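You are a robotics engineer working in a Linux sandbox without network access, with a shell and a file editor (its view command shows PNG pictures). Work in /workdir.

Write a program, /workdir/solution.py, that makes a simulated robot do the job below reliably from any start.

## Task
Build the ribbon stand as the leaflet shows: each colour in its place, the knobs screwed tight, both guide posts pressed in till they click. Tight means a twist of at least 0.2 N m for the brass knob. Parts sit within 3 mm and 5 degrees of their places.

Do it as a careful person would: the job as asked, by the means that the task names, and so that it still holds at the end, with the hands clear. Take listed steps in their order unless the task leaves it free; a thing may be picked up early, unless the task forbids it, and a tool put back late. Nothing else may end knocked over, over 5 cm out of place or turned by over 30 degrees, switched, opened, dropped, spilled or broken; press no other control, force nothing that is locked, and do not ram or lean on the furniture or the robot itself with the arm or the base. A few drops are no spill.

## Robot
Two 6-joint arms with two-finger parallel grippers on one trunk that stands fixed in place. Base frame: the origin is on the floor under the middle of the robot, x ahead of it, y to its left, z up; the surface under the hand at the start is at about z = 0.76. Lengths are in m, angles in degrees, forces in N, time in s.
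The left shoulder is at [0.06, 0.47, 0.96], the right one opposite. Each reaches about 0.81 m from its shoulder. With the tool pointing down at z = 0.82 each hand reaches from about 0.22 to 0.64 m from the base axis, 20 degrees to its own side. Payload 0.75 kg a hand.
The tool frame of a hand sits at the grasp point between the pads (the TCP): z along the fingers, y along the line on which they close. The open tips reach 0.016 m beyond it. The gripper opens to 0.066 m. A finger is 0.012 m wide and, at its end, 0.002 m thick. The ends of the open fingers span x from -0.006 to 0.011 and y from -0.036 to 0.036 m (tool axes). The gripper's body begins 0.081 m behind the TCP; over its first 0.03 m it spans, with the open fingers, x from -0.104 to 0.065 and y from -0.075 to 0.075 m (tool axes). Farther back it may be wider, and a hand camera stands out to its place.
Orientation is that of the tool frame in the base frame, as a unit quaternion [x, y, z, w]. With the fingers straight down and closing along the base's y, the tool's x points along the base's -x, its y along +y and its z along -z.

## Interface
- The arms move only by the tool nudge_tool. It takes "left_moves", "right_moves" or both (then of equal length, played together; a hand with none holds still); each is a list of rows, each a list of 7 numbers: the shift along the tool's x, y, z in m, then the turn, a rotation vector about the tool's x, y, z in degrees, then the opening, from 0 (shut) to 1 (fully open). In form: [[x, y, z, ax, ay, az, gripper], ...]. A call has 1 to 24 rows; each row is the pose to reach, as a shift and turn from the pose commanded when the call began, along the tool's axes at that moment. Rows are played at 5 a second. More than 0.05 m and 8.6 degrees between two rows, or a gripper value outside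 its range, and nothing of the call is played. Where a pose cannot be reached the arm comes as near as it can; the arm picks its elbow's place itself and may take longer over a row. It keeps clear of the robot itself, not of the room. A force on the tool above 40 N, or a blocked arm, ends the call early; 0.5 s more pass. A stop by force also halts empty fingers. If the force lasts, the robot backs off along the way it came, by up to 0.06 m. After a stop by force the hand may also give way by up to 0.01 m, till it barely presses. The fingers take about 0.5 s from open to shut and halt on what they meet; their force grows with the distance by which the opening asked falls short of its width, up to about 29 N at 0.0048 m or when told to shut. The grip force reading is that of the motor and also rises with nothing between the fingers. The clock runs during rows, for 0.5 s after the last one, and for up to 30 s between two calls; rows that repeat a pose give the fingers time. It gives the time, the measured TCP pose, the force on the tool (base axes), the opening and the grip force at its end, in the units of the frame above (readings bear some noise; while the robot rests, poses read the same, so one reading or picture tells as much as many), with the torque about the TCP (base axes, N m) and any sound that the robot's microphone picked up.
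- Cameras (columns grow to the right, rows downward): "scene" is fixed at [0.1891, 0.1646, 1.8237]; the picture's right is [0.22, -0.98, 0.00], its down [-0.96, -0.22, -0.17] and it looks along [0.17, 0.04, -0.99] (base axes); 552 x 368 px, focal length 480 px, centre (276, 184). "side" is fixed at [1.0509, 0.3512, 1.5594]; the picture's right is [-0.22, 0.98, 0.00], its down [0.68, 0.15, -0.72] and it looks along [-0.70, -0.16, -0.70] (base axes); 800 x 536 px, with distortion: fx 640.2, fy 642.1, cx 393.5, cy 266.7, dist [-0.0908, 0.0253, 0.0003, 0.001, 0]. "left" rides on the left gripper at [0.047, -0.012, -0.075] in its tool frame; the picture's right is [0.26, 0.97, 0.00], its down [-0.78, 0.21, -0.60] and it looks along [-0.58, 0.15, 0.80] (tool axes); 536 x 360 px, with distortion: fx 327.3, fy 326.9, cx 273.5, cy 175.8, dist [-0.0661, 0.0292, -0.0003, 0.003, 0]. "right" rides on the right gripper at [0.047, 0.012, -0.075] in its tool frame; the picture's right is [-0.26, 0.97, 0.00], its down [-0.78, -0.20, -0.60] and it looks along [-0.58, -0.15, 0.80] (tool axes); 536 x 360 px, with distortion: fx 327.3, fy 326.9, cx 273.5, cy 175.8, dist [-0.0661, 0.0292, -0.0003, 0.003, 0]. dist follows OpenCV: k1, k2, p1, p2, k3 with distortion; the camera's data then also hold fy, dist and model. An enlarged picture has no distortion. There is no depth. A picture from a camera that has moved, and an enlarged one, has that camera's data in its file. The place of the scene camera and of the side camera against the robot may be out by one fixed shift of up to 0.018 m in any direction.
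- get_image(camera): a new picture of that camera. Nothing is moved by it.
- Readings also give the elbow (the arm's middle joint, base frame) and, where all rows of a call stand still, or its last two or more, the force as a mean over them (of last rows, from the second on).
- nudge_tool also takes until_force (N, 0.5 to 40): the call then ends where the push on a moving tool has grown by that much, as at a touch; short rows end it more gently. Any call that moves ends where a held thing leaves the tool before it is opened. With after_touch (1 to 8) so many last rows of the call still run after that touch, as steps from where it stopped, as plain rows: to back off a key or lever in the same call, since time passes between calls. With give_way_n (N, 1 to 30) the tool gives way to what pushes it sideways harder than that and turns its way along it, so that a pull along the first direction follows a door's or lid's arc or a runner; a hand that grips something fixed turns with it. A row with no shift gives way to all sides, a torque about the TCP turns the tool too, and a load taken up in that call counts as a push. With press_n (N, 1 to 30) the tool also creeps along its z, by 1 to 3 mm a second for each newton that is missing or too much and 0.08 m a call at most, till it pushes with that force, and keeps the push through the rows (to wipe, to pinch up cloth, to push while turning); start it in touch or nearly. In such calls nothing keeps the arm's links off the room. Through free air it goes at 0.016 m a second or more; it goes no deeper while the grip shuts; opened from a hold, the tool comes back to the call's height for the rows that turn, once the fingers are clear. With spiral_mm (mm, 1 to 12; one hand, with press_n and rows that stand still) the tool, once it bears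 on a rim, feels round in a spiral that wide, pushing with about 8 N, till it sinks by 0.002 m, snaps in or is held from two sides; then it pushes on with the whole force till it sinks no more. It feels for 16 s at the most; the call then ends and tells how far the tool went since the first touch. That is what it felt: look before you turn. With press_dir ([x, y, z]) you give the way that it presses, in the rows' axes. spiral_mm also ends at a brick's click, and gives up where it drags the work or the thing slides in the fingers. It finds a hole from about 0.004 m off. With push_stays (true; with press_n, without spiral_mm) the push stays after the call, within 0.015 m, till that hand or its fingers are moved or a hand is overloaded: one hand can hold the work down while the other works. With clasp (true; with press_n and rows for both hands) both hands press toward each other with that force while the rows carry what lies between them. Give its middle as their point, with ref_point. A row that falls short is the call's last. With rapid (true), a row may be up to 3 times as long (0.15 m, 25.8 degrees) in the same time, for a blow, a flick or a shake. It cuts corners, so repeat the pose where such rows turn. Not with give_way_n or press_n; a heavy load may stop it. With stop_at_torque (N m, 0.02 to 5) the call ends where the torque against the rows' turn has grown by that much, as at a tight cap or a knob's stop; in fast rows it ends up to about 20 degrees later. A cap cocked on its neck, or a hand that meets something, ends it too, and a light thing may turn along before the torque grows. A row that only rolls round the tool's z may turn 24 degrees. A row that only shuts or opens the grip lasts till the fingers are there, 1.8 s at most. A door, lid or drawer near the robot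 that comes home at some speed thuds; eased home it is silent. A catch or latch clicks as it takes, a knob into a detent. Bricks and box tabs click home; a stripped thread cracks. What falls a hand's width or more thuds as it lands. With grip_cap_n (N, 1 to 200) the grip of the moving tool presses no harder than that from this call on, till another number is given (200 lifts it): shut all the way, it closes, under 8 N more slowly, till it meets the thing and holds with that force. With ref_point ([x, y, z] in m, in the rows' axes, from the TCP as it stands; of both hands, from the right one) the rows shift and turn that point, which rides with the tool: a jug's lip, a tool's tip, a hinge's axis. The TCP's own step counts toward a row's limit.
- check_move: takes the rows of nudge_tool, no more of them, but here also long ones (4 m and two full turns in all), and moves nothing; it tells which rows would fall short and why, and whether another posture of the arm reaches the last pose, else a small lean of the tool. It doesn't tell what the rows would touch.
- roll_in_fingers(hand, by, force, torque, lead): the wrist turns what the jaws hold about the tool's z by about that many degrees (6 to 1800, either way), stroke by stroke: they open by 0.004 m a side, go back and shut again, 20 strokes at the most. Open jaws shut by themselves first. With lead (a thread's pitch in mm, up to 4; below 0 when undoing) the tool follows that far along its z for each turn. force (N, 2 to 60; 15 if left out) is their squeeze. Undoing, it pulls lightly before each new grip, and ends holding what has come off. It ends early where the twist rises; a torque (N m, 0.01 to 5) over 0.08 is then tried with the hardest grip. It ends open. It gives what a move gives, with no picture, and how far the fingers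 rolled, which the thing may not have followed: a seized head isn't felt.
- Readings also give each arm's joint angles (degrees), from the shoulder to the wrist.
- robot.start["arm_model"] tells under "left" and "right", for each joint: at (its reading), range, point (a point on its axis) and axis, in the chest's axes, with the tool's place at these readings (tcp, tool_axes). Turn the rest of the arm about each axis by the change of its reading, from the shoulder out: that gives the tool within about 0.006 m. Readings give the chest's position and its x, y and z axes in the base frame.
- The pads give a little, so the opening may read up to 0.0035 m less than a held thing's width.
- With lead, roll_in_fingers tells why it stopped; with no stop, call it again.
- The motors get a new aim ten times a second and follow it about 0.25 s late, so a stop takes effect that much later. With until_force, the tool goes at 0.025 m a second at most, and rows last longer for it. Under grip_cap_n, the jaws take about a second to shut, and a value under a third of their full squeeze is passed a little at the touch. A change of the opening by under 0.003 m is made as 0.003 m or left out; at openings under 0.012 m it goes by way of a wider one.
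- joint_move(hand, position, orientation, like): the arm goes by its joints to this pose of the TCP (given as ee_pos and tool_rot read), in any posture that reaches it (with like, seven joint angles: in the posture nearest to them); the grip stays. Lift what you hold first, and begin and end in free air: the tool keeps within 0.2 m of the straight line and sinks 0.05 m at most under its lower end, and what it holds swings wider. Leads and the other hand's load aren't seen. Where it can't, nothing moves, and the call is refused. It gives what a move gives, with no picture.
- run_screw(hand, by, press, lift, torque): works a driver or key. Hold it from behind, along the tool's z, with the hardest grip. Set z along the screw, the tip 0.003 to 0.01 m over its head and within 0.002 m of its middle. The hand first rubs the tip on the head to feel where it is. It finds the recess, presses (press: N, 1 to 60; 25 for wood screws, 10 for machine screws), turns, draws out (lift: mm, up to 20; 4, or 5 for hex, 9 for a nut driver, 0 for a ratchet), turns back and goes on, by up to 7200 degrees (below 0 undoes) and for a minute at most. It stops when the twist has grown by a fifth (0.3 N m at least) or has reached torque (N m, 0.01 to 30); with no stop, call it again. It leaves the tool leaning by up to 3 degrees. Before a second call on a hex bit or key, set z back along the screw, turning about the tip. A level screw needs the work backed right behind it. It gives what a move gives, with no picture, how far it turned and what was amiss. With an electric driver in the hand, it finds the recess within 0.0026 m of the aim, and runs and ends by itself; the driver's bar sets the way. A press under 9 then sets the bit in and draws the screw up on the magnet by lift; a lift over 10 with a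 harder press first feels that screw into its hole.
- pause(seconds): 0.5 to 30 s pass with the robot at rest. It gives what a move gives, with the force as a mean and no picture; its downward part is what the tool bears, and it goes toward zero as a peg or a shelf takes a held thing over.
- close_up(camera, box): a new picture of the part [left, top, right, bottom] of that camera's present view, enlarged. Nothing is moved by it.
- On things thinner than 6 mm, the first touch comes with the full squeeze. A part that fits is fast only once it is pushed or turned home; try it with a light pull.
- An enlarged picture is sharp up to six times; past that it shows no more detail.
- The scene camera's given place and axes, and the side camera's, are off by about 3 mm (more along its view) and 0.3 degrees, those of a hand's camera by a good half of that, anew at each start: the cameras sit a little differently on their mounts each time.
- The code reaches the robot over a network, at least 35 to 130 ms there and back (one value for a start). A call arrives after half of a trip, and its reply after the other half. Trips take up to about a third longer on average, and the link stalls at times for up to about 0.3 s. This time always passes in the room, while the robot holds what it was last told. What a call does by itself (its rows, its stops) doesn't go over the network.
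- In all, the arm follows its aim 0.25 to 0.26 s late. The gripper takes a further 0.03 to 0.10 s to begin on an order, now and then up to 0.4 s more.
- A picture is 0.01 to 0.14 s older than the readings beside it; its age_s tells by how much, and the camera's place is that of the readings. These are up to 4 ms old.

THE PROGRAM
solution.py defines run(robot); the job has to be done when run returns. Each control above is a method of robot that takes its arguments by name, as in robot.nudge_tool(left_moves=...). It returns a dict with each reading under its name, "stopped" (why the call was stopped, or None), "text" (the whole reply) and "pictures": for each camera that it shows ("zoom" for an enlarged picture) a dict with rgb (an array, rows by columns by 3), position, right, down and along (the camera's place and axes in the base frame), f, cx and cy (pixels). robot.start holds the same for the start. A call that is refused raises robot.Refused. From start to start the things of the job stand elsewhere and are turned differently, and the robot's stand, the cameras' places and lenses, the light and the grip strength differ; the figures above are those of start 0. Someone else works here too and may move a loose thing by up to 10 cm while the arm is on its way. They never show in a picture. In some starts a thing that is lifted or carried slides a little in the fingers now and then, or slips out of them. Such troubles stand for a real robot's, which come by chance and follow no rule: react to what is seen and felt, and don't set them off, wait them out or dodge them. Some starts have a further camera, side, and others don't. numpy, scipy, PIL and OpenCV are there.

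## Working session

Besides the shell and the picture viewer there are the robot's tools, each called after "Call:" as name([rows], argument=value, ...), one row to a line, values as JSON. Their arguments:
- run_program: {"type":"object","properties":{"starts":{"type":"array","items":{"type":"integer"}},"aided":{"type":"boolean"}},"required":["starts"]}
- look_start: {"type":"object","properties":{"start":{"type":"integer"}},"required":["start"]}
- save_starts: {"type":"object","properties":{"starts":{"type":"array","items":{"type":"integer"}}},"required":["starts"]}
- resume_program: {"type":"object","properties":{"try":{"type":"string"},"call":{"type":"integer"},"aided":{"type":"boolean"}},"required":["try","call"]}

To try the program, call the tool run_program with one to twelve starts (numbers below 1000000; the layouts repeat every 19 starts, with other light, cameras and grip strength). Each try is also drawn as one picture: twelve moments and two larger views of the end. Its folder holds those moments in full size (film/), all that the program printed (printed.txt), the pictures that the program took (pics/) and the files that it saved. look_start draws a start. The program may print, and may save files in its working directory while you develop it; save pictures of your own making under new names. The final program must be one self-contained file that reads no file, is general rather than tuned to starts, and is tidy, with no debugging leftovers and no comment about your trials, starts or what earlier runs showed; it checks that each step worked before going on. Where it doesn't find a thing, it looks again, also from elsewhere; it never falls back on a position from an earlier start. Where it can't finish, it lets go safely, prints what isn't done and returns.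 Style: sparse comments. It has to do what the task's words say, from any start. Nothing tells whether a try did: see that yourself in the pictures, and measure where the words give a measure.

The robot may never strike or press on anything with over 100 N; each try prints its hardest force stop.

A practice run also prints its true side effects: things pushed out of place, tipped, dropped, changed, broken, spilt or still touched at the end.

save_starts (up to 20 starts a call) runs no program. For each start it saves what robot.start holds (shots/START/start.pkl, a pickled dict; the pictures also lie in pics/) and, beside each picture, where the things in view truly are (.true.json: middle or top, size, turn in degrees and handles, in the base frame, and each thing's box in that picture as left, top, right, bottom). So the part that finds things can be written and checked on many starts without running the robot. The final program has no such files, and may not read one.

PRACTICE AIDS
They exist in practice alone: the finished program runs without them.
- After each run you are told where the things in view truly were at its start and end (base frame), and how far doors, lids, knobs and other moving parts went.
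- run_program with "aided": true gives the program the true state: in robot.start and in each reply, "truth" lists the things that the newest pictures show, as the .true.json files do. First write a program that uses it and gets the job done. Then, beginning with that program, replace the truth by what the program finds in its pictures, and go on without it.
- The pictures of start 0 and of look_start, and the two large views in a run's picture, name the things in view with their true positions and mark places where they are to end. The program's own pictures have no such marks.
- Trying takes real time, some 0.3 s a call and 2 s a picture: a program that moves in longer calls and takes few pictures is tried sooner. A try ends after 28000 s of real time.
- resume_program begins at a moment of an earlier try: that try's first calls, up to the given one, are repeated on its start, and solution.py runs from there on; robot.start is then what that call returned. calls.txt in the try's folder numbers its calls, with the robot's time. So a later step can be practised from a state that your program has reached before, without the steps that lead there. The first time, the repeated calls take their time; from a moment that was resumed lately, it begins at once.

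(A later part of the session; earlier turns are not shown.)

```bash
cd /workdir; cat src/b_calib.py src/c_model.py
```

```text
# ---------------------------------------------------------------- overhead camera and calibration

class Overhead:
    def __init__(self, robot):
        self.robot = robot
        self.whole = Picture(robot.start["pictures"]["scene"])
        self.T = self.whole.given

    def enlarge(self, box):
        picture = Picture(self.robot.close_up(camera="scene", box=[int(v) for v in box])["pictures"]["zoom"])
        picture.T = self.T
        return picture

    def look(self, point, zoom=6):
        self.whole.T = self.T
        half = self.whole.size / zoom / 2
        middle = np.clip(self.whole.project(point), half, self.whole.size - half)
        return self.enlarge(np.r_[np.round(middle - half), np.round(middle + half)])

    def survey(self, zoom=4):
        """The work area in one large picture, joined from enlarged ones."""
        self.whole = Picture(self.robot.get_image(camera="scene")["pictures"]["scene"])
        self.whole.T = self.T
        spots = Plan(self.whole, TABLE, WORK_AREA, 0.02).pixels.reshape(-1, 2)
        size = self.whole.size
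        joined = Picture(self.robot.start["pictures"]["scene"])
        joined.T, joined.f, joined.centre = self.T, joined.f * zoom, (joined.centre + 0.5) * zoom - 0.5
        joined.rgb = np.zeros((size[1] * zoom, size[0] * zoom, 3), np.uint8)
        for column, row in itertools.product(range(zoom), repeat=2):
            low, high = size * [column, row] // zoom, size * [column + 1, row + 1] // zoom
            if not ((spots > low - 3) & (spots < high + 3)).all(1).any():
                continue
            tile = self.enlarge(np.r_[low, high])
            pixels = np.stack(np.meshgrid(*(np.arange(a * zoom, b * zoom) for a, b in zip(low, high))), -1)
            source = np.clip((pixels - joined.centre) * tile.f / joined.f + tile.centre, 0, tile.size - 1)
            joined.rgb[low[1] * zoom:high[1] * zoom, low[0] * zoom:high[0] * zoom] = np.clip(
                tile.sample(source) * tile.gain_against(self.whole), 1, 255)
        return joined


def landmarks(picture):
    """Spots of texture on the table: their pixels, rough places and descriptors."""
    area = np.array(WORK_AREA) + [0.02, 0.05, 0, 0]
    if picture.arm:
        area = np.clip(np.repeat(picture.eye[:2], 2) + [-0.42, 0.42, -0.42, 0.42], area[[0, 0, 2, 2]], area[[1, 1, 3, 3]])
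    plan = Plan(picture, TABLE, area, 0.0007)
    valid = plan.valid & ((plan.points - picture.eye) @ picture.T[:3, 2] > 0.05)
    valid &= picture.sample(plan.pixels, picture.hidden) == 0
    grey = np.log(cv2.cvtColor(plan.rgb, cv2.COLOR_RGB2GRAY).astype(np.float32) + 15)
    weight = valid.astype(np.float32)
    grey -= cv2.GaussianBlur(grey * weight, (0, 0), 20) / (cv2.GaussianBlur(weight, (0, 0), 20) + 1e-6)
    grey = np.clip(128 + 260 * grey * weight, 0, 255).astype(np.uint8)
    sift = cv2.SIFT_create(nfeatures=3000 if picture.arm else 12000, contrastThreshold=0.012)
    spots, descriptors = sift.detectAndCompute(grey, cv2.erode(valid.astype(np.uint8), np.ones((13, 13))))
    if not spots:
        return np.zeros((0, 2)), np.zeros((0, 3)), np.zeros((0, 128), np.float32)
    places = plan.place([spot.pt for spot in spots])
    return picture.project(places), places, np.sqrt(descriptors / descriptors.sum(1, keepdims=True))


def common_landmarks(a, b):
    if min(len(a[0]), len(b[0])) < 20:
        return None
    distance = np.linalg.norm(a[1][:, None, :2].astype(np.float32) - b[1][:, :2].astype(np.float32), axis=2)
    likeness = np.where(distance < 0.11, a[2] @ b[2].T, 0)
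    rows, best = np.arange(len(likeness)), likeness.argmax(1)
    first, mutual = likeness[rows, best], likeness.argmax(0)[best] == rows
    likeness[rows, best] = 0
    good = np.nonzero(mutual & (first > 0.85) & (1 - first < 0.64 * (1 - likeness.max(1))))[0]
    if len(good) < 14:
        return None
    H, inliers = cv2.findHomography(a[1][good, :2] * 1000, b[1][best[good], :2] * 1000, cv2.RANSAC, 4.0)
    if H is None or inliers.sum() < 14:
        return None
    good = np.random.default_rng(0).permutation(good[inliers.ravel() > 0])[:80]
    return a[0][good], b[0][best[good]]


def calibrate(arms, overhead, pictures):
    """Finds joint offsets and camera mounts such that all pictures agree on the table's texture."""
    found = [landmarks(picture) for picture in pictures]
    first, second, rays_a, rays_b = [], [], [], []
    for i, j in itertools.combinations(range(len(pictures)), 2):
        common = common_landmarks(found[i], found[j])
        if common:
            first += [i] * len(common[0])
            second += [j] * len(common[0])
            rays_a.append(pictures[i].local_rays(common[0]))
            rays_b.append(pictures[j].local_rays(common[1]))
    for arm in arms:
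        if sum(pictures[i].arm is arm for i in set(first + second)) < 6:
            raise Trouble("too few pictures of the %s hand match" % arm.name)
    rays_a, rays_b = np.vstack(rays_a), np.vstack(rays_b)

    def adopt(x):
        for arm, y in zip(arms, x[:30].reshape(2, 15)):
            arm.offset, arm.mount, arm.shift = y[:6], pose(rot(np.radians(y[9:12])), y[6:9] / 1000), y[12:] / 1000
        given = overhead.whole.given
        overhead.T = pose(rot(np.radians(x[33:36])) @ given[:3, :3], given[:3, 3] + x[30:33] / 1000)
        for picture in pictures:
            picture.T = picture.arm.camera_pose(picture) if picture.arm else overhead.T
        return np.array([picture.T for picture in pictures])

    def misfit(x):
        poses, hits, slopes = adopt(x), [], []
        for index, rays in ((first, rays_a), (second, rays_b)):
            way = np.einsum("nij,nj->ni", poses[index, :3, :3], rays)
            slopes.append(way[:, :2] / way[:, 2:])
            hits.append(poses[index, :2, 3] + slopes[-1] * (TABLE + x[36] / 1000 - poses[index, 2, 3:]))
        miss, parallax = 1000 * (hits[0] - hits[1]), unit(slopes[0] - slopes[1])
        return np.r_[miss[:, 0] * parallax[:, 1] - miss[:, 1] * parallax[:, 0], (miss * parallax).sum(1)]

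    per_arm = np.r_[1, 1, 1, 3, 3, 3, 2, 2, 3, [0.2] * 3, [0.3] * 3]
    spread = np.r_[per_arm, per_arm, [12] * 3, [0.3] * 3, 3]
    x, count = np.zeros(37), len(first)
    for scale in (30, 20, 10, 5, 3, 2, 1, 1, 0.6, 0.6, 0.6, 0.6, 0.6, 0.6):
        r = misfit(x)
        slope = np.array([(misfit(x + d) - r) / 0.01 for d in 0.01 * np.eye(37)]).T
        weight = 1 / (1 + (r / scale) ** 2) ** 2
        weight[count:] *= weight[:count]
        weight *= 0.2 / scale ** 2
        x = x - np.linalg.solve(slope.T @ (slope * weight[:, None]) + np.diag(spread ** -2),
                                slope.T @ (weight * r) + x / spread ** 2)
    error = np.median(np.abs(misfit(x)[:count]))
    log("calibration", count, round(error, 2), x)  #dev
    if error > 1.2:
        raise Trouble("the pictures do not agree")
    return TABLE + x[36] / 1000


# ---------------------------------------------------------------- shapes

class Shape:
    """Solids and visible edges of a thing in its own frame, given in mm."""

    def __init__(self, rods=(), blocks=(), circles=(), lobes=()):
        self.rods = np.reshape(rods, (-1, 5)) / 1000  # x, y, radius, low, high
        self.blocks = np.reshape(blocks, (-1, 4)) / 1000  # half length, half width, low, high
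        lines = [(np.zeros((0, 3)),) * 2]
        for x, y, radius, z, *wave in np.reshape(circles, (-1, 4)).tolist() + list(lobes):
            count = int(max(16, 3 * radius))
            phase = (np.arange(count)[:, None] + [0, 0.01]) * 2 * np.pi / count
            reach = radius + (wave[0] * np.cos(wave[1] * phase) if wave else 0)
            points = np.stack([x + reach * np.cos(phase), y + reach * np.sin(phase), z + 0 * phase], -1) / 1000
            lines.append((points[:, 0], unit(points[:, 1] - points[:, 0])))
        self.hulls = [np.array(list(itertools.product((-a, a), (-b, b), ends))) for a, b, *ends in self.blocks]
        for corners in self.hulls:
            lines += [self.segment(p, q, 0.005) for p, q in itertools.combinations(corners, 2) if (p != q).sum() == 1]
        self.lines = [np.vstack(part) for part in zip(*lines)]
        self.hulls += [np.array([[x, y, z] + r * heading(k) for z in ends for k in range(0, 360, 15)])
                       for x, y, r, *ends in self.rods]
        self.points = np.vstack(self.hulls)
        self.low, self.high = self.points.min(0), self.points.max(0)
        self.middle, self.radius = (self.low + self.high) / 2, np.linalg.norm(self.high - self.low) / 2

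    @staticmethod
    def segment(a, b, step):
        count = int(np.linalg.norm(b - a) / step) + 1
        return a + (np.arange(count)[:, None] + 0.5) / count * (b - a), np.tile(unit(b - a), (count, 1))

    def edges(self, eye):
        """Points and directions of the edges, with the rods' outlines as seen from an eye."""
        lines = [self.lines]
        for x, y, radius, low, high in self.rods:
            way = eye - [x, y, 0]
            if np.hypot(*way[:2]) > 1.5 * radius:
                for side in (-1, 1):
                    foot = [x, y, 0] + radius * heading(
                        bearing(way) + side * np.degrees(np.arccos(radius / np.hypot(*way[:2]))))
                    lines.append(self.segment(foot + UP * low, foot + UP * high, 0.002))
        return [np.vstack(part) for part in zip(*lines)]

    def distance(self, points):
        x, y, z = np.moveaxis(points, -1, 0)
        solids = [(np.hypot(x - a, y - b) - r, np.maximum(low - z, z - high)) for a, b, r, low, high in self.rods]
        solids += [(np.abs(x) - a, np.abs(y) - b, np.maximum(low - z, z - high)) for a, b, low, high in self.blocks]
        return np.min([np.sqrt(sum(np.maximum(d, 0) ** 2 for d in sides)) + np.minimum(np.max(sides, 0), 0)
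                       for sides in solids], 0)


def reel_shape(height):
    return Shape(rods=[(0, 0, 28, 0, 1.5), (0, 0, 26.3, 1.5, height - 1.5), (0, 0, 28, height - 1.5, height)],
                 circles=[(0, 0, 28, 0), (0, 0, 28, height), (0, 0, 13.7, height), (0, 0, 8.65, height)])


# The base's y points from the row of holes to the row of spindles.
SPINDLES = [(-82, 18), (0, 18), (82, 18)]
HOLES = [(-41, -40), (41, -40)]
BASE = Shape(blocks=[(125, 60, 0, 22)],
             rods=[(x, y, *size) for x, y in SPINDLES for size in ((8, 22, 78.6), (6.5, 78.6, 80.6), (2.9, 80.6, 96.3))],
             circles=[(x, y, *size) for x, y in SPINDLES for size in ((8, 22), (6.5, 80.6), (2, 97.3))]
             + [(x, y, 4.7, 21.8) for x, y in HOLES])
RING = Shape(rods=[(0, 0, 18, 0, 11)], circles=[(0, 0, 18, 0), (0, 0, 18, 11), (0, 0, 8.7, 11)])
WIDE_REEL, NARROW_REEL = reel_shape(29), reel_shape(16)
BAR = Shape(blocks=[(102, 12, 0, 10)], circles=[(x, 0, 3.7, 10) for x, _ in SPINDLES] * 3)
KNOB = Shape(rods=[(0, 0, 8, 0, 9.3), (0, 0, 13.5, 9.3, 20.3)], circles=[(0, 0, 8, 0)],
             lobes=[(0, 0, 13.5, 9.2, 0.6, 8), (0, 0, 12.8, 20.9, 0.6, 8)])
POST = Shape(rods=[(0, 0, 4, 0.5, 11), (0, 0, 8, 11, 15), (0, 0, 6, 15, 52), (0, 0, 7.9, 52, 56.1)],
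             circles=[(0, 0, 3.1, 0), (0, 0, 8, 11), (0, 0, 8, 15), (0, 0, 7.9, 52), (0, 0, 7.1, 56.8)])
LONG_BOARD = Shape(blocks=[(140, 95, 0, 8)])
HOLDERS = [(-45, -70), (45, -70)]
SHORT_BOARD = Shape(blocks=[(115, 100, 0, 8)], rods=[(x, y, 9, 8, 20) for x, y in HOLDERS],
                    circles=[(x, y, radius, 20) for x, y in HOLDERS for radius in (9, 4.6)])
LEAFLET = Shape(blocks=[(5, 220, 0, 310)])
PLATFORM = Shape(blocks=[(180, 610, 780, 835)], rods=[(60, y, 85, 835, 1000) for y in (-470, 470)])


class Thing:
    def __init__(self, name, shape, T=None):
        self.name, self.shape, self.T = name, shape, T

    @property
    def middle(self):
        return apply(self.T, self.shape.middle)

    @property
    def axis(self):
        return self.T[:3, 2]

    def at(self, T):
        return Thing(self.name, self.shape, T)


def clearance(points, things, enough=0.02):
    """The distance of each point from the nearest thing, up to a distance that is enough."""
    result = np.full(points.shape[:-1], enough)
    for thing in things:
        local = apply(inverse(thing.T), points)
        near = ((local > thing.shape.low - enough) & (local < thing.shape.high + enough)).all(-1)
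        if near.any():
            result[near] = np.minimum(result[near], thing.shape.distance(local[near]))
    return result


# ---------------------------------------------------------------- fitting shapes to pictures

SIGHT = np.r_[np.geomspace(0.0008, 0.025, 18), np.arange(0.03, 0.2, 0.006)]


class Evidence:
    """The colour steps that pictures show across a thing's visible edges. Moves are in mm and degrees."""

    def __init__(self, thing, pictures, others, reach):
        self.depth = max(6, int(reach))
        parts = [self.gather(thing, picture, others, reach) for picture in pictures]
        self.slopes, self.offsets, self.strengths = (np.vstack(part) for part in zip(*parts))
        self.count = len(self.slopes)

    def gather(self, thing, picture, others, reach):
        points, ways = thing.shape.edges(apply(inverse(thing.T), picture.eye))
        points, ways = apply(thing.T, points), ways @ thing.T[:3, :3].T
        rays = unit(picture.eye - points)
        sight = points[:, None] + SIGHT[:, None] * rays[:, None]
        pixels = picture.project(points)
        seen = picture.shows(pixels, 4) & (np.abs((rays * ways).sum(1)) < 0.95)
        seen[seen] = clearance(sight[seen], [thing, *others], 0.001).min(1) > -0.0002
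        seen &= ~picture.screened(points)
        if not seen.any():
            return np.zeros((0, 6)), np.zeros((0, self.depth)), np.zeros((0, self.depth))
        points, ways, rays, pixels = points[seen], ways[seen], rays[seen], pixels[seen]
        across = unit(np.cross(rays, ways))
        along = unit(picture.project(points + 0.001 * ways) - pixels)
        normal = along[:, ::-1] * [1, -1]
        scale = ((picture.project(points + 0.001 * across) - pixels) * normal).sum(1)
        step = max(0.5, np.median(np.abs(scale)) / 8)
        half = int(reach * np.median(np.abs(scale)) / step) + 6
        spots = pixels[:, None] + step * np.arange(-half, half + 1)[:, None] * normal[:, None]
        profile = np.mean([picture.sample(spots + 2 * k * step * along[:, None], picture.smooth)
                           for k in range(-2, 3)], 0)
        change = np.linalg.norm(profile[:, 2:] - profile[:, :-2], axis=2) / (profile[:, 1:-1].mean(2) + 30)
        clear = picture.sample(spots, picture.hidden) == 0
        change *= ((clear | ~clear[:, half, None]) & picture.shows(spots, 3))[:, 1:-1]
        before, here, after = change[:, :-2], change[:, 1:-1], change[:, 2:]
        peaks = np.where((here > before) & (here >= after) & (before * after > 0), here, 0)
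        offsets = np.arange(2 - half, half - 1) + (after - before) / np.maximum(4 * here - 2 * (before + after), 1e-6)
        best = np.argsort(-peaks, axis=1)[:, :self.depth]
        peaks, offsets = np.take_along_axis(peaks, best, 1), np.take_along_axis(offsets, best, 1)
        slopes = np.c_[across, np.cross(1000 * (points - thing.middle), across) * np.pi / 180]
        return slopes, offsets * step / scale[:, None], peaks ** 2 / (peaks ** 2 + 0.06 ** 2)

    def likeness(self, moves, blur):
        miss = self.offsets - (moves @ self.slopes.T)[..., None]
        return self.strengths * np.exp(-0.5 * np.minimum((miss / blur) ** 2, 50))

    def support(self, moves, blur=0.4):
        return self.likeness(moves, blur).max(-1).sum(-1) / max(self.count, 1)

    def settle(self, move, blurs, stiffness, home):
        for blur in np.repeat(blurs, 3):
            share = self.likeness(move, blur) * self.strengths
            share *= 0.1 / blur ** 2 / (share.sum(1, keepdims=True) + 0.15)
            move = np.linalg.solve(self.slopes.T @ (self.slopes * share.sum(1, keepdims=True)) + stiffness,
                                   self.slopes.T @ (share * self.offsets).sum(1) + stiffness @ home)
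        return move


def fit(thing, pictures, others, spread, axes=np.eye(3)):
    """The pose that suits the pictures best, and the share of its edges that they show (NaN if out of sight).

    spread tells how far off the thing's pose may be along and about the axes, in mm and degrees.
    """
    root = np.kron(np.eye(2), axes) * np.maximum(spread, 0.01)
    stiffness, first = np.linalg.inv(root @ root.T), thing
    random = np.random.default_rng(0)

    def moved(thing, move):
        R = rot(np.radians(move[3:]))
        return thing.at(pose(R, thing.middle + move[:3] / 1000 - R @ thing.middle) @ thing.T)

    def home(thing):
        return np.r_[1000 * (first.middle - thing.middle), np.degrees(rotvec(first.T[:3, :3] @ thing.T[:3, :3].T))]

    reach = min(2.5 * max(*spread[:3], 12 * thing.shape.radius * max(spread[3:])) + 1.5, 16)
    evidence, trials = Evidence(thing, pictures, others, reach), []
    guesses = random.normal(size=(int(150 * reach), 6)) @ root.T
    scores = np.concatenate([evidence.support(part, 0.9) for part in np.array_split(guesses, int(reach))])
    for guess in [np.zeros(6), *guesses[np.argsort(-scores)[:int(reach / 2) + 2]]]:
        trial = moved(thing, evidence.settle(guess, [1.0, 0.6], stiffness, np.zeros(6)))
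        if any(np.abs(home(trial) - home(other)).max() < 0.7 for _, other, _ in trials):
            continue
        for blurs in ([0.7, 0.5], [0.35, 0.25]):
            close = Evidence(trial, pictures, others, 2.5)
            move = close.settle(np.zeros(6), blurs, stiffness, home(trial))
            trial = moved(trial, move)
        support = close.support(move) if close.count >= 25 else np.nan
        trials.append((support - 0.004 * home(trial) @ stiffness @ home(trial), trial, support))
    _, best, support = max(trials, key=lambda trial: np.nan_to_num(trial[0], nan=-9))
    return best.T, support
```

```bash
cd /workdir; cat src/d_find.py src/e_plan.py; cat work/devlog.py work/t1.py work/dev.py work/show.py work/p1.py
```

```text
# ---------------------------------------------------------------- finding things

# Log colour against that of the boards: red over green, blue over green, brightness; and how far each may stray.
MATERIALS = {
    "wood": ((0, 0, -0.1), (0.12, 0.16, 0.45)),
    "dark wood": ((0.1, 0.19, -0.45), (0.24, 0.16, 0.6)),
    "black": ((-0.17, 0.35, -0.95), (0.16, 0.16, 0.75)),
    "steel": ((-0.2, 0.36, 0), (0.14, 0.17, 0.85)),
    "paper": ((-0.15, 0.29, 0.3), (0.09, 0.11, 0.5)),
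    "brass": ((0.1, -0.7, -0.1), (0.25, 0.38, 0.8)),
    "red": ((0.9, 0.36, -0.95), (0.35, 0.2, 0.6)),
    "yellow": ((0.05, -0.75, 0.05), (0.2, 0.35, 0.55)),
    "green": ((-0.9, -0.12, -0.35), (0.4, 0.25, 0.6)),
    "white": ((-0.18, 0.33, 0.6), (0.12, 0.14, 0.35)),
    "purple": ((0.18, 0.95, -0.55), (0.18, 0.28, 0.6)),
    "blue": ((-0.55, 0.88, -0.2), (0.28, 0.28, 0.6)),
}
UPRIGHT, LYING, UPSIDE_DOWN = (turn([0, 1, 0], degrees) for degrees in (0, 90, 180))


def log_colour(rgb):
    red, green, blue = np.moveaxis(np.log(rgb + np.float32(4)), -1, 0)
    return np.stack([red - green, blue - green, green], -1)


def board_colour(picture):
    colours = log_colour(Plan(picture, TABLE, (0.3, 0.55, -0.25, 0.75), 0.003).rgb).reshape(-1, 3)
    middle = np.array([0.2, -0.38, 4.8])
    for width in ((0.25, 0.25, 1), (0.15, 0.15, 0.6), (0.1, 0.1, 0.5)):
        middle = np.median(colours[(np.abs(colours - middle) < width).all(1)], 0)
    return middle


def floor_under(point, things, table):
    levels = np.arange(table + 0.025, table, -0.0005)
    inside = clearance(np.c_[np.tile(point[:2], (len(levels), 1)), levels], things) < 0
    return levels[inside.argmax()] if inside.any() else table


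def resting(shape, R, point):
    """The pose of a shape with its middle above a point and its lowest part at that point's height."""
    return pose(R, point - R @ shape.middle - UP * ((shape.points - shape.middle) @ R[2]).min())


def grain(image, blur, faint):
    """The direction of an image's steps at each pixel, as the cosine and sine of twice its angle."""
    across, down = (np.atleast_3d(cv2.Scharr(image, cv2.CV_32F, k, 1 - k, scale=1 / 32)) for k in (1, 0))
    parts = np.stack([across ** 2 - down ** 2, 2 * across * down, across ** 2 + down ** 2], -1).sum(2)
    parts = cv2.GaussianBlur(parts, (0, 0), blur)
    return parts[..., :2] / (parts[..., 2:] + faint ** 2)


class Finder:
    """Looks in one picture for patches with the colour and the outline of a thing."""
    STEP = 0.0015

    def __init__(self, picture, reference, table, area=WORK_AREA):
        self.picture, self.table, self.layers = picture, table, {}
        self.plan = Plan(picture, table + 0.015, area, self.STEP)
        self.free = self.plan.valid & (picture.sample(self.plan.pixels, picture.hidden) == 0)
        self.free &= (self.plan.points - picture.eye) @ picture.T[:3, 2] > 0.05
        self.colour = log_colour(self.plan.rgb * np.float32(picture.gain_against(reference))) - board_colour(reference)
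        self.grain = grain(np.log(self.plan.rgb + np.float32(20)), 1.2, 0.07)

    def layer(self, material):
        if material not in self.layers:
            middle, width = MATERIALS[material]
            self.layers[material] = 1 / (1 + (((self.colour - middle) / width) ** 2).sum(-1) ** 3)
            if material == "steel":
                glint = cv2.GaussianBlur(cv2.Laplacian(np.float32(self.colour), -1) ** 2, (0, 0), 1.5).sum(-1)
                self.layers[material] *= glint / (glint + 0.08)
        return np.float32(self.free * self.layers[material])

    def silhouette(self, thing):
        mask = np.zeros(self.free.shape, np.uint8)
        for hull in thing.shape.hulls:
            spots = self.picture.on_level(self.picture.project(apply(thing.T, hull)), self.plan.z)
            pixels = np.int32(16 * (spots[:, :2] - self.plan.origin) / self.STEP)
            cv2.fillConvexPoly(mask, cv2.convexHull(pixels), 1, shift=4)
        return mask

    def explain(self, thing):
        """Takes the pixels that show a known thing out of the search."""
        self.free &= cv2.dilate(self.silhouette(thing), np.ones((3, 3))) == 0

    def cover(self, thing):
        """The share of a thing's silhouette that has its colour."""
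        inside = self.silhouette(thing) > 0
        return float(self.layer(KINDS[thing.name][1])[inside].sum() / max(inside.sum(), 1))

    def leaflet(self):
        """The leaflet, by the white strip along its foot."""
        def outline(step):
            x, y = np.meshgrid(*[np.arange(-80, 81) * step] * 2)
            depth = np.where(x < -0.002, 0.002 - x / 4, -x)
            return np.float32(np.where(x > 0.02, 1, np.maximum(depth, np.abs(y) - 0.215)))

        _, spot, degrees = next(self.patches("paper", outline, np.arange(-24, 25, 1.5), 1, 2))
        foot = self.picture.on_level(self.picture.project(spot), self.table) + [0.003, 0, 0]
        return Thing("leaflet", LEAFLET, pose(turn(UP, degrees) @ turn([0, 1, 0], 30), foot))

    def patches(self, material, outline, turns, count, coarse):
        """The best places and turns for an outline, given as a function from points to distances."""
        step = self.STEP * coarse
        layers = np.dstack([self.layer(material), self.grain * self.free[..., None]])
        layers = cv2.split(np.ascontiguousarray(cv2.blur(layers, (coarse, coarse))[::coarse, ::coarse]))
        distance = outline(step)
        best, best_turn = np.full(layers[0].shape, -1.0), np.zeros(layers[0].shape)
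        for degrees in turns:
            matrix = cv2.getRotationMatrix2D([len(distance) // 2] * 2, -float(degrees), 1)
            turned = cv2.warpAffine(distance, matrix, distance.shape, borderMode=cv2.BORDER_REPLICATE)
            inside, rim, around = ((turned > low) & (turned <= high) for low, high in
                                   ((-1, -0.001), (-0.002, 0.002), (0.002, 0.008 + step)))
            kernels = np.dstack([inside / inside.sum() - 0.4 * around / around.sum(),
                                 grain(turned, 0.5, 1e-5) * rim[..., None] / rim.sum()])
            score = sum(cv2.filter2D(layer, -1, kernel, borderType=cv2.BORDER_CONSTANT)
                        for layer, kernel in zip(layers, cv2.split(np.float32(kernels)))) / 2
            best, best_turn = np.maximum(best, score), np.where(score > best, degrees, best_turn)
        for _ in range(count):
            row, column = np.unravel_index(best.argmax(), best.shape)
            yield best[row, column], self.plan.place(np.array([column, row]) * coarse), best_turn[row, column]
            cv2.circle(best, (int(column), int(row)), int(0.024 * coarse / step), -1, -1)

    def guesses(self, name, R, known, count):
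        shape, material = KINDS[name]
        large = shape.radius > 0.08
        half = np.ptp(shape.points @ R[2]) / 2

        def outline(step):
            span = np.arange(-int(shape.radius / step) - 8, int(shape.radius / step) + 9) * step
            points = np.stack(np.meshgrid(span, span, np.linspace(-0.9, 0.9, 5) * half), -1) @ R + shape.middle
            return np.float32(shape.distance(points).min(2))

        turns = range(0, 180, 4) if large else range(0, 180, 10) if R is LYING else [0]
        for score, spot, degrees in self.patches(material, outline, turns, count, 2 if large else 1):
            if score > 0.2:
                floor = floor_under(spot, [] if shape is BASE else known, self.table) + 0.008 * (shape is BAR)
                height = shape.blocks[0, 3] if large else half
                spot = self.picture.on_level(self.picture.project(spot), floor + height) - UP * height
                for flip in (0, 180)[:1 + (len(turns) > 1)]:
                    yield resting(shape, turn(UP, degrees + flip) @ R, spot)

    def find(self, name, known, count):
        """Things of a kind with their merits, the most likely first."""
        shape, found = KINDS[name][0], []
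        if shape is POST:
            poses = list(self.guesses(name, LYING, known, count + 4))
            poses += [board.T @ pose(None, [x / 1000, y / 1000, 0.009])
                      for board in known if board.shape is SHORT_BOARD for x, y in HOLDERS]
        else:
            poses = self.guesses(name, UPRIGHT, known, count + 1 + (shape is RING))
        for T in poses:
            thing = Thing(name, shape, T)
            spread = [3, 3, 1, 0.1, 0.1, 1.5] if shape.radius > 0.08 else [3, 3, 2.5, 9, 9, 15 if shape is KNOB else 4]
            thing.T, support = fit(thing, [self.picture], known, spread)
            found.append((np.nan_to_num(support) * self.cover(thing) ** 0.5, thing))
        chosen = []
        for merit, thing in sorted(found, key=lambda item: -item[0]):
            if all(np.linalg.norm(thing.middle - other.middle) > 0.016 for _, other in chosen):
                chosen.append((merit, thing))
        return chosen


KINDS = {"long board": (LONG_BOARD, "wood"), "short board": (SHORT_BOARD, "wood"),
         "base": (BASE, "dark wood"), "top bar": (BAR, "dark wood"),
         **{colour + " reel": (WIDE_REEL, colour) for colour in ("red", "yellow", "green")},
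         **{colour + " reel": (NARROW_REEL, colour) for colour in ("white", "purple", "blue")},
         "spacer ring": (RING, "black"), "knob": (KNOB, "brass"), "guide post": (POST, "steel")}


# ---------------------------------------------------------------- planning holds

# A finger's sections (z, x from, x to, thickness) and the boxes of the hand's body, in the tool's frame, in mm.
SECTIONS = np.array([(-81, -25, 25, 35), (-50, -28, 30, 30), (-34, -26, 21, 20), (6, -6, 12.5, 5), (16, -3, 11, 2.5)])
BODY = [((-25, 25), (-75, 75), (-112, -81)), ((-113, -25), (-22, 22), (-135, -95)),
        ((43, 65), (-24, 24), (-89, -67)), ((-30, 25), (-25, 25), (-230, -112))]
WIDTHS = {RING: 0.036, WIDE_REEL: 0.056, NARROW_REEL: 0.056, BAR: 0.024, KNOB: 0.028, POST: 0.016}


@functools.lru_cache(None)
def hand_points(opening):
    points = []
    for z in np.r_[16:-20:-4, -20:-82:-7.5]:
        low, high, thickness = (np.interp(z, SECTIONS[:, 0], SECTIONS[:, k]) for k in (1, 2, 3))
        points += itertools.product(np.linspace(low, high, 5), np.outer([-1, 1], 500 * opening + np.array(
            [0, thickness])).ravel(), [z])
    for box in BODY:
        points += itertools.product(*(np.linspace(a, b, int((b - a) / 14) + 2) for a, b in box))
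    return np.array(points) / 1000


def opening_for(shape):
    return min(WIDTHS[shape] + 0.013, Arm.FULL)


class Hold:
    """A way to hold a thing: the tool's pitch against its axis, and where on that axis the pads lie."""

    def __init__(self, pitch, height, cost=0.0, pad=(3, 0, 9)):
        self.pitch, self.height, self.cost = pitch, height, cost
        R = turn([0, 1, 0], pitch) @ hand_rotation(0)
        self.T = pose(R, (UP * height - R @ pad) / 1000)

    def tool(self, T, spin):
        return T @ pose(turn(UP, spin)) @ self.T


def holds(shape):
    def standing(pitches, tips, price, **options):
        return [Hold(pitch, tips + extra + 7 * np.cos(np.radians(pitch)) + 8 * abs(np.sin(np.radians(pitch))),
                     (pitch / price) ** 2 + extra / 2, **options) for pitch in pitches for extra in (0, 2.5)]

    if shape is POST:
        return [Hold(0, 53)] + [
            Hold(sense * (90 + lean), 24 if lean > -40 else 36, (lean / 20) ** 2, (3, 0, 9.5 + abs(lean) / 12))
            for sense in (1, -1) for lean in (0, -15, 15, -30, 30, -45)]
    if shape is KNOB:
        return standing([0], 4, 1, pad=(0, 0, 9)) + standing([15, -15, 30, -30], 3, 15)
    if shape is BAR:
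        return standing([0, 10, -10, 20, -20], 0.5, 10)
    return standing([0, 10, -10, 20, -20, 30, -30], 4 if shape is WIDE_REEL else 1.5, 20)


def levelled(thing):
    """The pose of a thing, turned about its axis in the one way that planning counts spins from."""
    T = thing.T
    if thing.shape in (BAR, KNOB) and thing.axis[2] > 0.7:
        return T
    across = unit(np.cross(UP, thing.axis) if abs(thing.axis[2]) < 0.995 else np.cross(thing.axis, [1, 0, 0]))
    return pose(np.array([np.cross(across, thing.axis), across, thing.axis]).T, T[:3, 3])


def backed(T, distance):
    return T @ pose(None, [0, 0, -distance])


class World:
    """What is known of the things on the table."""

    def __init__(self, table):
        self.table = table
        self.boards, self.fixed, self.loose, self.placed = [], [Thing("platform", PLATFORM, np.eye(4))], [], []
        self.base = None

    @property
    def built(self):
        return [self.base] + [part.at(self.base.T @ part.T) for part in self.placed] if self.base else []

    def things(self, *but):
        return [thing for thing in self.boards + self.fixed + self.built + self.loose if thing not in but]

    def room(self, T, opening, *but):
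        """How far the hand in a pose stays from everything; its body counts as thicker than it is."""
        local = hand_points(round(opening, 3))
        points, margin = apply(T, local), np.interp(local[:, 2], [-0.07, 0], [0.007, 0])
        floor = np.minimum(clearance(points, self.boards), points[:, 2] - self.table) + 0.004
        return (np.minimum(clearance(points, self.things(*self.boards, *but)), floor) - margin).min()

    def options(self, arm, thing, hold, rises=(0.02,), spins=None, but=()):
        """The tool's poses for a hold on a thing that the arm reaches, with their costs, the best first."""
        T, found = levelled(thing), []
        for spin in spins or range(0, 360, 180 if thing.shape is BAR else 15):
            tool = hold.tool(T, spin)
            lean = angle(tool[:3, 2], -UP)
            way = [tool, backed(tool, 0.025), *(raised(tool, rise) for rise in rises)]
            stretch = max(arm.stretch(step) for step in way)
            if lean > 50 or abs(tool[2, 1]) > 0.42 or stretch > 0.99:
                continue
            q = arm.solve(tool)
            if q is None:
                continue
            room = min(self.room(step, opening_for(thing.shape), thing, *but) for step in way[:2])
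            if room > -0.0015:
                found.append(((lean / 40) ** 2 + (3 * tool[2, 1]) ** 2 + (max(0.006 - room, 0) / 0.003) ** 2
                              + (max(stretch - 0.96, 0) / 0.03) ** 2 + (abs(q[5]) / 165) ** 8 + (q[3] / 60) ** 2,
                              spin, tool))
        return sorted(found, key=lambda option: option[0])

    def free_spots(self, thing):
        """Places between the arms where a thing can be set down flat and clear of the others."""
        radius = np.hypot(*thing.shape.high[:2]) / 1.4 if thing.shape is not POST else 0.03
        rim = np.array([radius * heading(k) for k in range(0, 360, 30)] + [[0, 0, 0]])
        corners = np.vstack([apply(board.T, board.shape.points)[:, :2] for board in self.boards + [self.base]])
        outline = cv2.convexHull(np.float32(corners))
        for x, y in itertools.product(np.arange(0.26, 0.5, 0.015), np.arange(-0.15, 0.2, 0.015)):
            spot = np.array([x, y, self.table + 0.004])
            if cv2.pointPolygonTest(outline, (x, y), True) < radius - 0.02:
                continue
            inside = clearance(spot + rim * (1 + 0.008 / radius), self.boards) < 0
            if inside.any() != inside.all():
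                continue
            spot[2] = self.table + 0.008 * inside.all()
            room = clearance(spot + rim + UP * 0.008, self.things(thing, *self.boards), 0.04).min()
            if room > 0.012:
                yield spot, room


import pickle, time, traceback
np.set_printoptions(precision=2, suppress=True, linewidth=170)
LOG = open("log.txt", "w")
NOTES = []
def log(*a):
    print(*a, file=LOG, flush=True)
def heard(arm, reply):
    extra = {k: v for k, v in reply.items() if "sound" in k and v}
    if extra or reply.get("stopped") or "sound" in reply.get("text", "").lower():
        log("  HEARD", arm.name, reply.get("time_s"), extra, reply.get("stopped"), [l for l in reply.get("text", "").split("\n") if "sound" in l.lower()])
def note(what, picture, thing, T, support, others, arm=None):
    new = thing.at(T)
    R = arm.T[:3, :3] if arm else np.eye(3)
    d = (new.middle - thing.middle) @ R * 1000
    a = np.degrees(rotvec(T[:3, :3] @ thing.T[:3, :3].T)) @ R
    extra = ""
    if arm:
        G = inverse(arm.T) @ T
        extra = "G %s %s w %.1f" % (np.round(G[:3, 3] * 1000, 1), np.round(G[:3, 2], 3), arm.width * 1000)
    log("  #%d" % len(NOTES), what, "%.2f" % support, np.round(d, 1), np.round(a, 1), extra)
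    NOTES.append(dict(what=what, jpg=cv2.imencode(".jpg", picture.rgb, [1, 93])[1], T=picture.T, f=picture.f, centre=picture.centre,
                      hands=([(picture.arm.forward(picture.joints + picture.arm.offset), picture.opening)] if picture.arm else []) + picture.other_hands, thing=(thing.name, thing.T, T), others=[(o.name, o.T) for o in others]))
def finish():
    pickle.dump(NOTES, open("notes.pkl", "wb"))
def run(robot):
    job = Job(robot)
    try:
        job.prepare()
        job.survey()
        for seat in (STEPS[9:11] + STEPS[13:] if robot.start['left_ee_pos'][0] > 0 else []):
            for attempt in range(2):
                try:
                    job.step(seat)
                    break
                except Trouble as e:
                    log("TROUBLE", e); print(e)
                    if job.held[job.left] or job.held[job.right] or attempt: raise
                    job.survey()
        job.park(job.left)
    except Exception:
        log(traceback.format_exc())
    finish()
import pickle,glob,sys,os
for f in sorted(glob.glob('/workdir/src/*.py')): exec(compile(open(f).read(),f,'exec'))
np.set_printoptions(precision=2,suppress=True,linewidth=170)
sys.path.insert(0,'/workdir/work')
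from mont import mont
def P(t):
    p=Picture.__new__(Picture); p.rgb,p.T,p.f,p.centre=t[:4]; p.given=p.T; p.arm=None; p.other_hands=[]; p.fingers=t[4] if len(t)>4 else None; return p
def gam(a,g=0.8): return (255*(a[:,:,::-1]/255.)**g).astype(np.uint8).copy()
def grid(p,o,u,v,w,h,s=12,name=''):
    a,b=np.meshgrid(np.arange(-w*s//2,w*s//2)/s,-np.arange(-h*s//2,h*s//2)/s)
    im=gam(p.sample(p.project(o+(a[...,None]*u+b[...,None]*v)/1000)))
    ov=im.copy()
    for k in range(-100,101,5):
        c=(0,255,255) if k==0 else (0,255,0)
        x=w*s//2+k*s; y=h*s//2-k*s
        cv2.line(ov,(x,0),(x,h*s),c,1); cv2.line(ov,(0,y),(w*s,y),c,1)
    im=cv2.addWeighted(im,0.7,ov,0.3,0); cv2.putText(im,name,(4,14),0,0.5,(0,255,255),1)
    return im
import time, json
class FakeRobot:
    def __init__(s,start): s.start=start
def unpack(d,arms):
    p=Picture.__new__(Picture); p.rgb=cv2.imdecode(d['png'],1); p.T,p.given,p.f,p.centre=d['T'],d['given'],d['f'],d['centre']
    p.arm=arms.get(d['arm']); p.joints=d['joints']; p.opening=d['opening']; p.other_hands=[]; return p
def load(k,cal=True):
    f=glob.glob(f'/workdir/runs/01[01]_start{190+k}/data.pkl')[0]
    d=pickle.load(open(f,'rb')); r=FakeRobot(d['start'])
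    arms={n:Arm(r,n) for n in('left','right')}; O=Overhead(r)
    pics=[unpack(p,arms) for p in d['pics']]
    z=None
    if cal:
        c=pickle.load(open(f'/workdir/work/cal{k}.pkl','rb'))
        for n,a in arms.items(): a.offset,a.mount,a.shift=c[n]
        O.T=c['O']; z=c['z']
        for p in pics: p.T=p.arm.camera_pose(p) if p.arm else O.T
    return arms,O,pics,d['truth'],z
def log(*a): print(*a)
def draw(p,things,others=(),scale=1,crop=None,g=0.8):
    im=gam(p.rgb,g)
    o=np.zeros(2)
    if crop:
        c=p.project(things[0].middle); h=int(crop*p.f/np.linalg.norm(p.eye-things[0].middle)); o=np.round(c-h).astype(int)
        im=cv2.warpAffine(im,np.float32([[1,0,-o[0]],[0,1,-o[1]]]),(2*h,2*h)); scale=scale/(2*h)
    im=cv2.resize(im,None,fx=scale,fy=scale,interpolation=cv2.INTER_CUBIC)
    for t in things:
        pts,w=t.shape.edges(apply(inverse(t.T),p.eye)); pts=apply(t.T,pts); rays=unit(p.eye-pts)
        sight=pts[:,None]+SIGHT[:,None]*rays[:,None]
        seen=clearance(sight,[*things,*others],0.001).min(1)>-0.0002
        px=p.project(pts); hid=p.screened(pts)
        for q,hh in zip(px[seen],hid[seen]):
            if np.abs(q).max()<1e4: cv2.circle(im,tuple((((q-o+0.5)*scale-0.5)*16).astype(int).tolist()),16,(0,0,255) if hh else (0,255,0),-1,cv2.LINE_AA,4)
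    return im
def heard(*a): pass
def note(*a): pass
SHAPES={**{n:v[0] for n,v in KINDS.items()},'leaflet':LEAFLET,'platform':PLATFORM}
def offline(k):
    arms,O,pics,truth,z=load(k)
    j=Job.__new__(Job); j.left,j.right=arms['left'],arms['right']; j.world=w=World(z); j.base_seen_from=None; j.held={j.left:None,j.right:None}
    for n,T in pickle.load(open(f'/workdir/work/world{k}.pkl','rb')):
        t=Thing(n,SHAPES[n],T)
        if n=='leaflet': w.fixed.append(t)
        elif 'board' in n: w.boards.append(t)
        elif n=='base': w.base=t
        else: w.loose.append(t)
    return j
def notes(run):
    return pickle.load(open(glob.glob(f'/workdir/runs/{run}*/notes.pkl')[0],'rb'))
def npic(n):
    p=P((cv2.imdecode(n['jpg'],1),n['T'],n['f'],n['centre'])); p.other_hands=n.get('hands',[]); return p
def nthings(n):
    return Thing(n['thing'][0],SHAPES[n['thing'][0]],n['thing'][2]),[Thing(a,SHAPES[a],T) for a,T in n['others']]
exec(open('/workdir/work/dev.py').read())
N=notes(sys.argv[1]); ims=[]
for i in sys.argv[2:]:
    n=N[int(i)]; p=npic(n); t,o=nthings(n)
    im=draw(p,[t],o,scale=536/p.size[0]); cv2.putText(im,f"{i} {n['what']}",(4,14),0,0.5,(0,255,255),1); ims.append(im)
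c=3 if len(ims)>4 else 2 if len(ims)>1 else 1
while len(ims)%c: ims.append(ims[0]*0)
cv2.imwrite('/workdir/work/a.png',np.vstack([np.hstack(ims[i:i+c]) for i in range(0,len(ims),c)]))
exec(open('/workdir/work/dev.py').read())
def log(*a): print(*a,end=' ')
class Done(Exception): pass
for k in map(int,sys.argv[2:]):
    j=offline(k); w=j.world; t0=time.time(); print(k,end=': ')
    def pick(arm,thing,hold,tool): w.loose.remove(thing); j.tmp=thing
    def set_down(arm,T,tool):
        t=j.tmp.at(T); w.loose.append(t); return t
    def over(*a): raise Done()
    j.pick,j.set_down,j.inspect_base,j.tool_over=pick,set_down,lambda *a:None,over
    for i,seat in enumerate(STEPS):
        try:
            if i<int(sys.argv[1]): w.loose.remove([t for t in w.loose if t.name==seat.name][0])
            else: j.fetch(seat)
        except Trouble as e: print('TROUBLE',e,end=' ')
        except Done: pass
        w.placed.append(seat)
    print(round(time.time()-t0),'s',flush=True)
```

```bash
cd /workdir; tail -n 60 runs/019_start1921/log.txt | cut -c1-900; grep -i -c "click" runs/019_start1921/*.txt; ls runs/019_start1921
```

```text
    at [-5.74  0.21 -2.53]
22 time_s: 568.4
left_ee_pos: [0.4601, 0.3136, 0.8171]
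left_tool_rot: [-0.021, 1.0, -0.006, 0.019]
left_contact_force: [-3.8, 3.9, 22.3]
left_mean force: [-2.85, 2.37, 19.47]
left_ft_torque: [0.25, 0.46, 0.01]
left_width: 0.0108
left_grip_force: 33.5
left_joint angles: [21.4, 26.3, 0.0, 102.0, -0.3, 49.5, 23.9]
left_elbow: [0.233, 0.402, 1.2029]
right_ee_pos: [0.0491, -0.7795, 1.1267]
right_tool_rot: [0.688, 0.725, -0.017, 0.012]
right_contact_force: [0.7, -1.5, 0.8]
right_mean force: [-0.05, -2.59, 0.28]
right_ft_torque: [-0.04, -0.04, 0.02]
right_width: 0.0335
right_grip_force: 0.0
right_joint angles: [-91.8, -9.7, 0.0, 88.1, -0.4, 99.4, -4.9]
right_elbow: [0.0601, -0.478, 1.2659]
left joints
    at [ -7.52  -0.81 -17.58]
  HEARD left 570.8 {} stopped in row 10 (left hand): the force on the tool passed its limit at 42 N (the readings are from after the stop); the commanded pose is now the measured one []
30 time_s: 570.8
left_ee_pos: [0.4621, 0.3138, 0.8035]
left_tool_rot: [-0.021, 1.0, -0.006, 0.022]
left_contact_force: [-5.7, 0.9, 2.6]
left_mean force: [-3.21, 3.69, 26.29]
left_ft_torque: [-0.05, -0.2, -0.06]
left_width: 0.0107
left_grip_force: 33.4
left_joint angles: [21.4, 28.0, 0.0, 102.2, -0.4, 47.3, 23.9]
left_elbow: [0.2399, 0.399, 1.1969]
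right_ee_pos: [0.0493, -0.7795, 1.1271]
right_tool_rot: [0.688, 0.725, -0.017, 0.012]
right_contact_force: [0.6, -2.9, 1.9]
right_mean force: [-0.17, -2.59, 0.42]
right_ft_torque: [0.2, 0.08, -0.02]
right_width: 0.0335
right_grip_force: 0.2
right_joint angles: [-91.8, -9.7, 0.0, 88.1, -0.3, 99.4, -4.9]
right_elbow: [0.0601, -0.478, 1.2659]
left joints
    at [ -9.88  -1.31 -31.22]
  #40 held guide post 0.31 [-1.  0. -1.] [ 0.  -4.5  0. ] G [-0.6  0.  60.7] [ 0.08  0.   -1.  ] w 10.7
TROUBLE the guide post is not seen in the fingers
Traceback (most recent call last):
  File "solution.py", line 1612, in run
    job.step(seat)
    ~~~~~~~~^^^^^^
  File "solution.py", line 1577, in step
    {KNOB: self.screw, POST: self.press}.get(seat.shape, self.thread)(seat, put)
    ~~~~~~~~~~~~~~~~~~~~~~~~~~~~~~~~~~~~~~~~~~~~~~~~~~~~~~~~~~~~~~~~~^^^^^^^^^^^
  File "solution.py", line 1568, in press
    self.see_held(arm, arm.look(), (1.5, 0.3, 3, 1, 4, 1))
    ~~~~~~~~~~~~~^^^^^^^^^^^^^^^^^^^^^^^^^^^^^^^^^^^^^^^^^
  File "solution.py", line 1221, in see_held
    raise Trouble("the %s is not seen in the fingers" % held.name)
<run_path>.Trouble: the guide post is not seen in the fingers

runs/019_start1921/calls.txt:0
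runs/019_start1921/log.txt:0
runs/019_start1921/printed.txt:0
calls.txt
film
film.png
log.txt
notes.pkl
pics
printed.txt
solution.py
```

```bash
cd /workdir; grep -n -i -E "sound|heard|micro|thud|snap" runs/*/log.txt runs/*/printed.txt runs/*/calls.txt | cut -c1-260 | tail -n 20; echo; grep -n -E "^    (at|in hole)|^[0-9]+ time|mean force|left_contact|left_width" runs/019_start1921/log.txt | grep -v right | tail -n 30; cat runs/019_start1921/printed.txt | tail -n 20; tail -n 12 runs/019_start1921/calls.txt | cut -c1-300
```

```text
runs/015_start1902/log.txt:55:  HEARD left 310.8 {} the arm has no room for the strokes []
runs/015_start1902/log.txt:148:  HEARD left 513.3 {} the grip shut on nothing []
runs/015_start1902/log.txt:211:  HEARD left 573.4 {} stopped in row 4 (left hand): the force on the tool passed its limit at 46 N (the readings are from after the stop); the commanded pose is now the measured one []
runs/015_start1902/log.txt:213:  HEARD left 673.6 {} the grip shut on nothing []
runs/016_start1902/log.txt:56:  HEARD left 275.4 {} stopped in row 12 (left hand): the held thing left the tool; the commanded pose is now the measured one []
runs/019_start1921/log.txt:89:  HEARD left 441.8 {} stopped in row 4 (left hand): the torque grew by the amount asked; the commanded pose is now the measured one []
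runs/019_start1921/log.txt:215:  HEARD left 570.8 {} stopped in row 10 (left hand): the force on the tool passed its limit at 42 N (the readings are from after the stop); the commanded pose is now the measured one []
runs/019_start1935/log.txt:124:  HEARD left 504.7 {} stopped in row 8 (left hand): the torque grew by the amount asked; the commanded pose is now the measured one []

134:    at cap [ 0.45 -2.39  0.67]
151:    in hole [ 1.01 -0.12  0.56]
152:8 time_s: 562.4
155:left_contact_force: [-1.5, 0.5, 10.5]
156:left_mean force: [-0.76, 0.55, 10.23]
158:left_width: 0.0144
172:    at [-4.42  0.1  -0.9 ]
173:15 time_s: 565.4
176:left_contact_force: [-1.6, 1.0, 18.1]
177:left_mean force: [-1.16, 0.88, 16.43]
179:left_width: 0.0144
193:    at [-5.74  0.21 -2.53]
194:22 time_s: 568.4
197:left_contact_force: [-3.8, 3.9, 22.3]
198:left_mean force: [-2.85, 2.37, 19.47]
200:left_width: 0.0108
214:    at [ -7.52  -0.81 -17.58]
216:30 time_s: 570.8
219:left_contact_force: [-5.7, 0.9, 2.6]
220:left_mean force: [-3.21, 3.69, 26.29]
222:left_width: 0.0107
236:    at [ -9.88  -1.31 -31.22]
the guide post is not seen in the fingers
301 554.0 s nudge_tool
302 555.0 s nudge_tool
303 556.2 s nudge_tool
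304 557.2 s nudge_tool
305 558.2 s nudge_tool
306 559.4 s nudge_tool
307 562.4 s nudge_tool
308 565.4 s nudge_tool
309 568.4 s nudge_tool
310 570.8 s nudge_tool
311 571.9 s pause
312 572.0 s close_up
```

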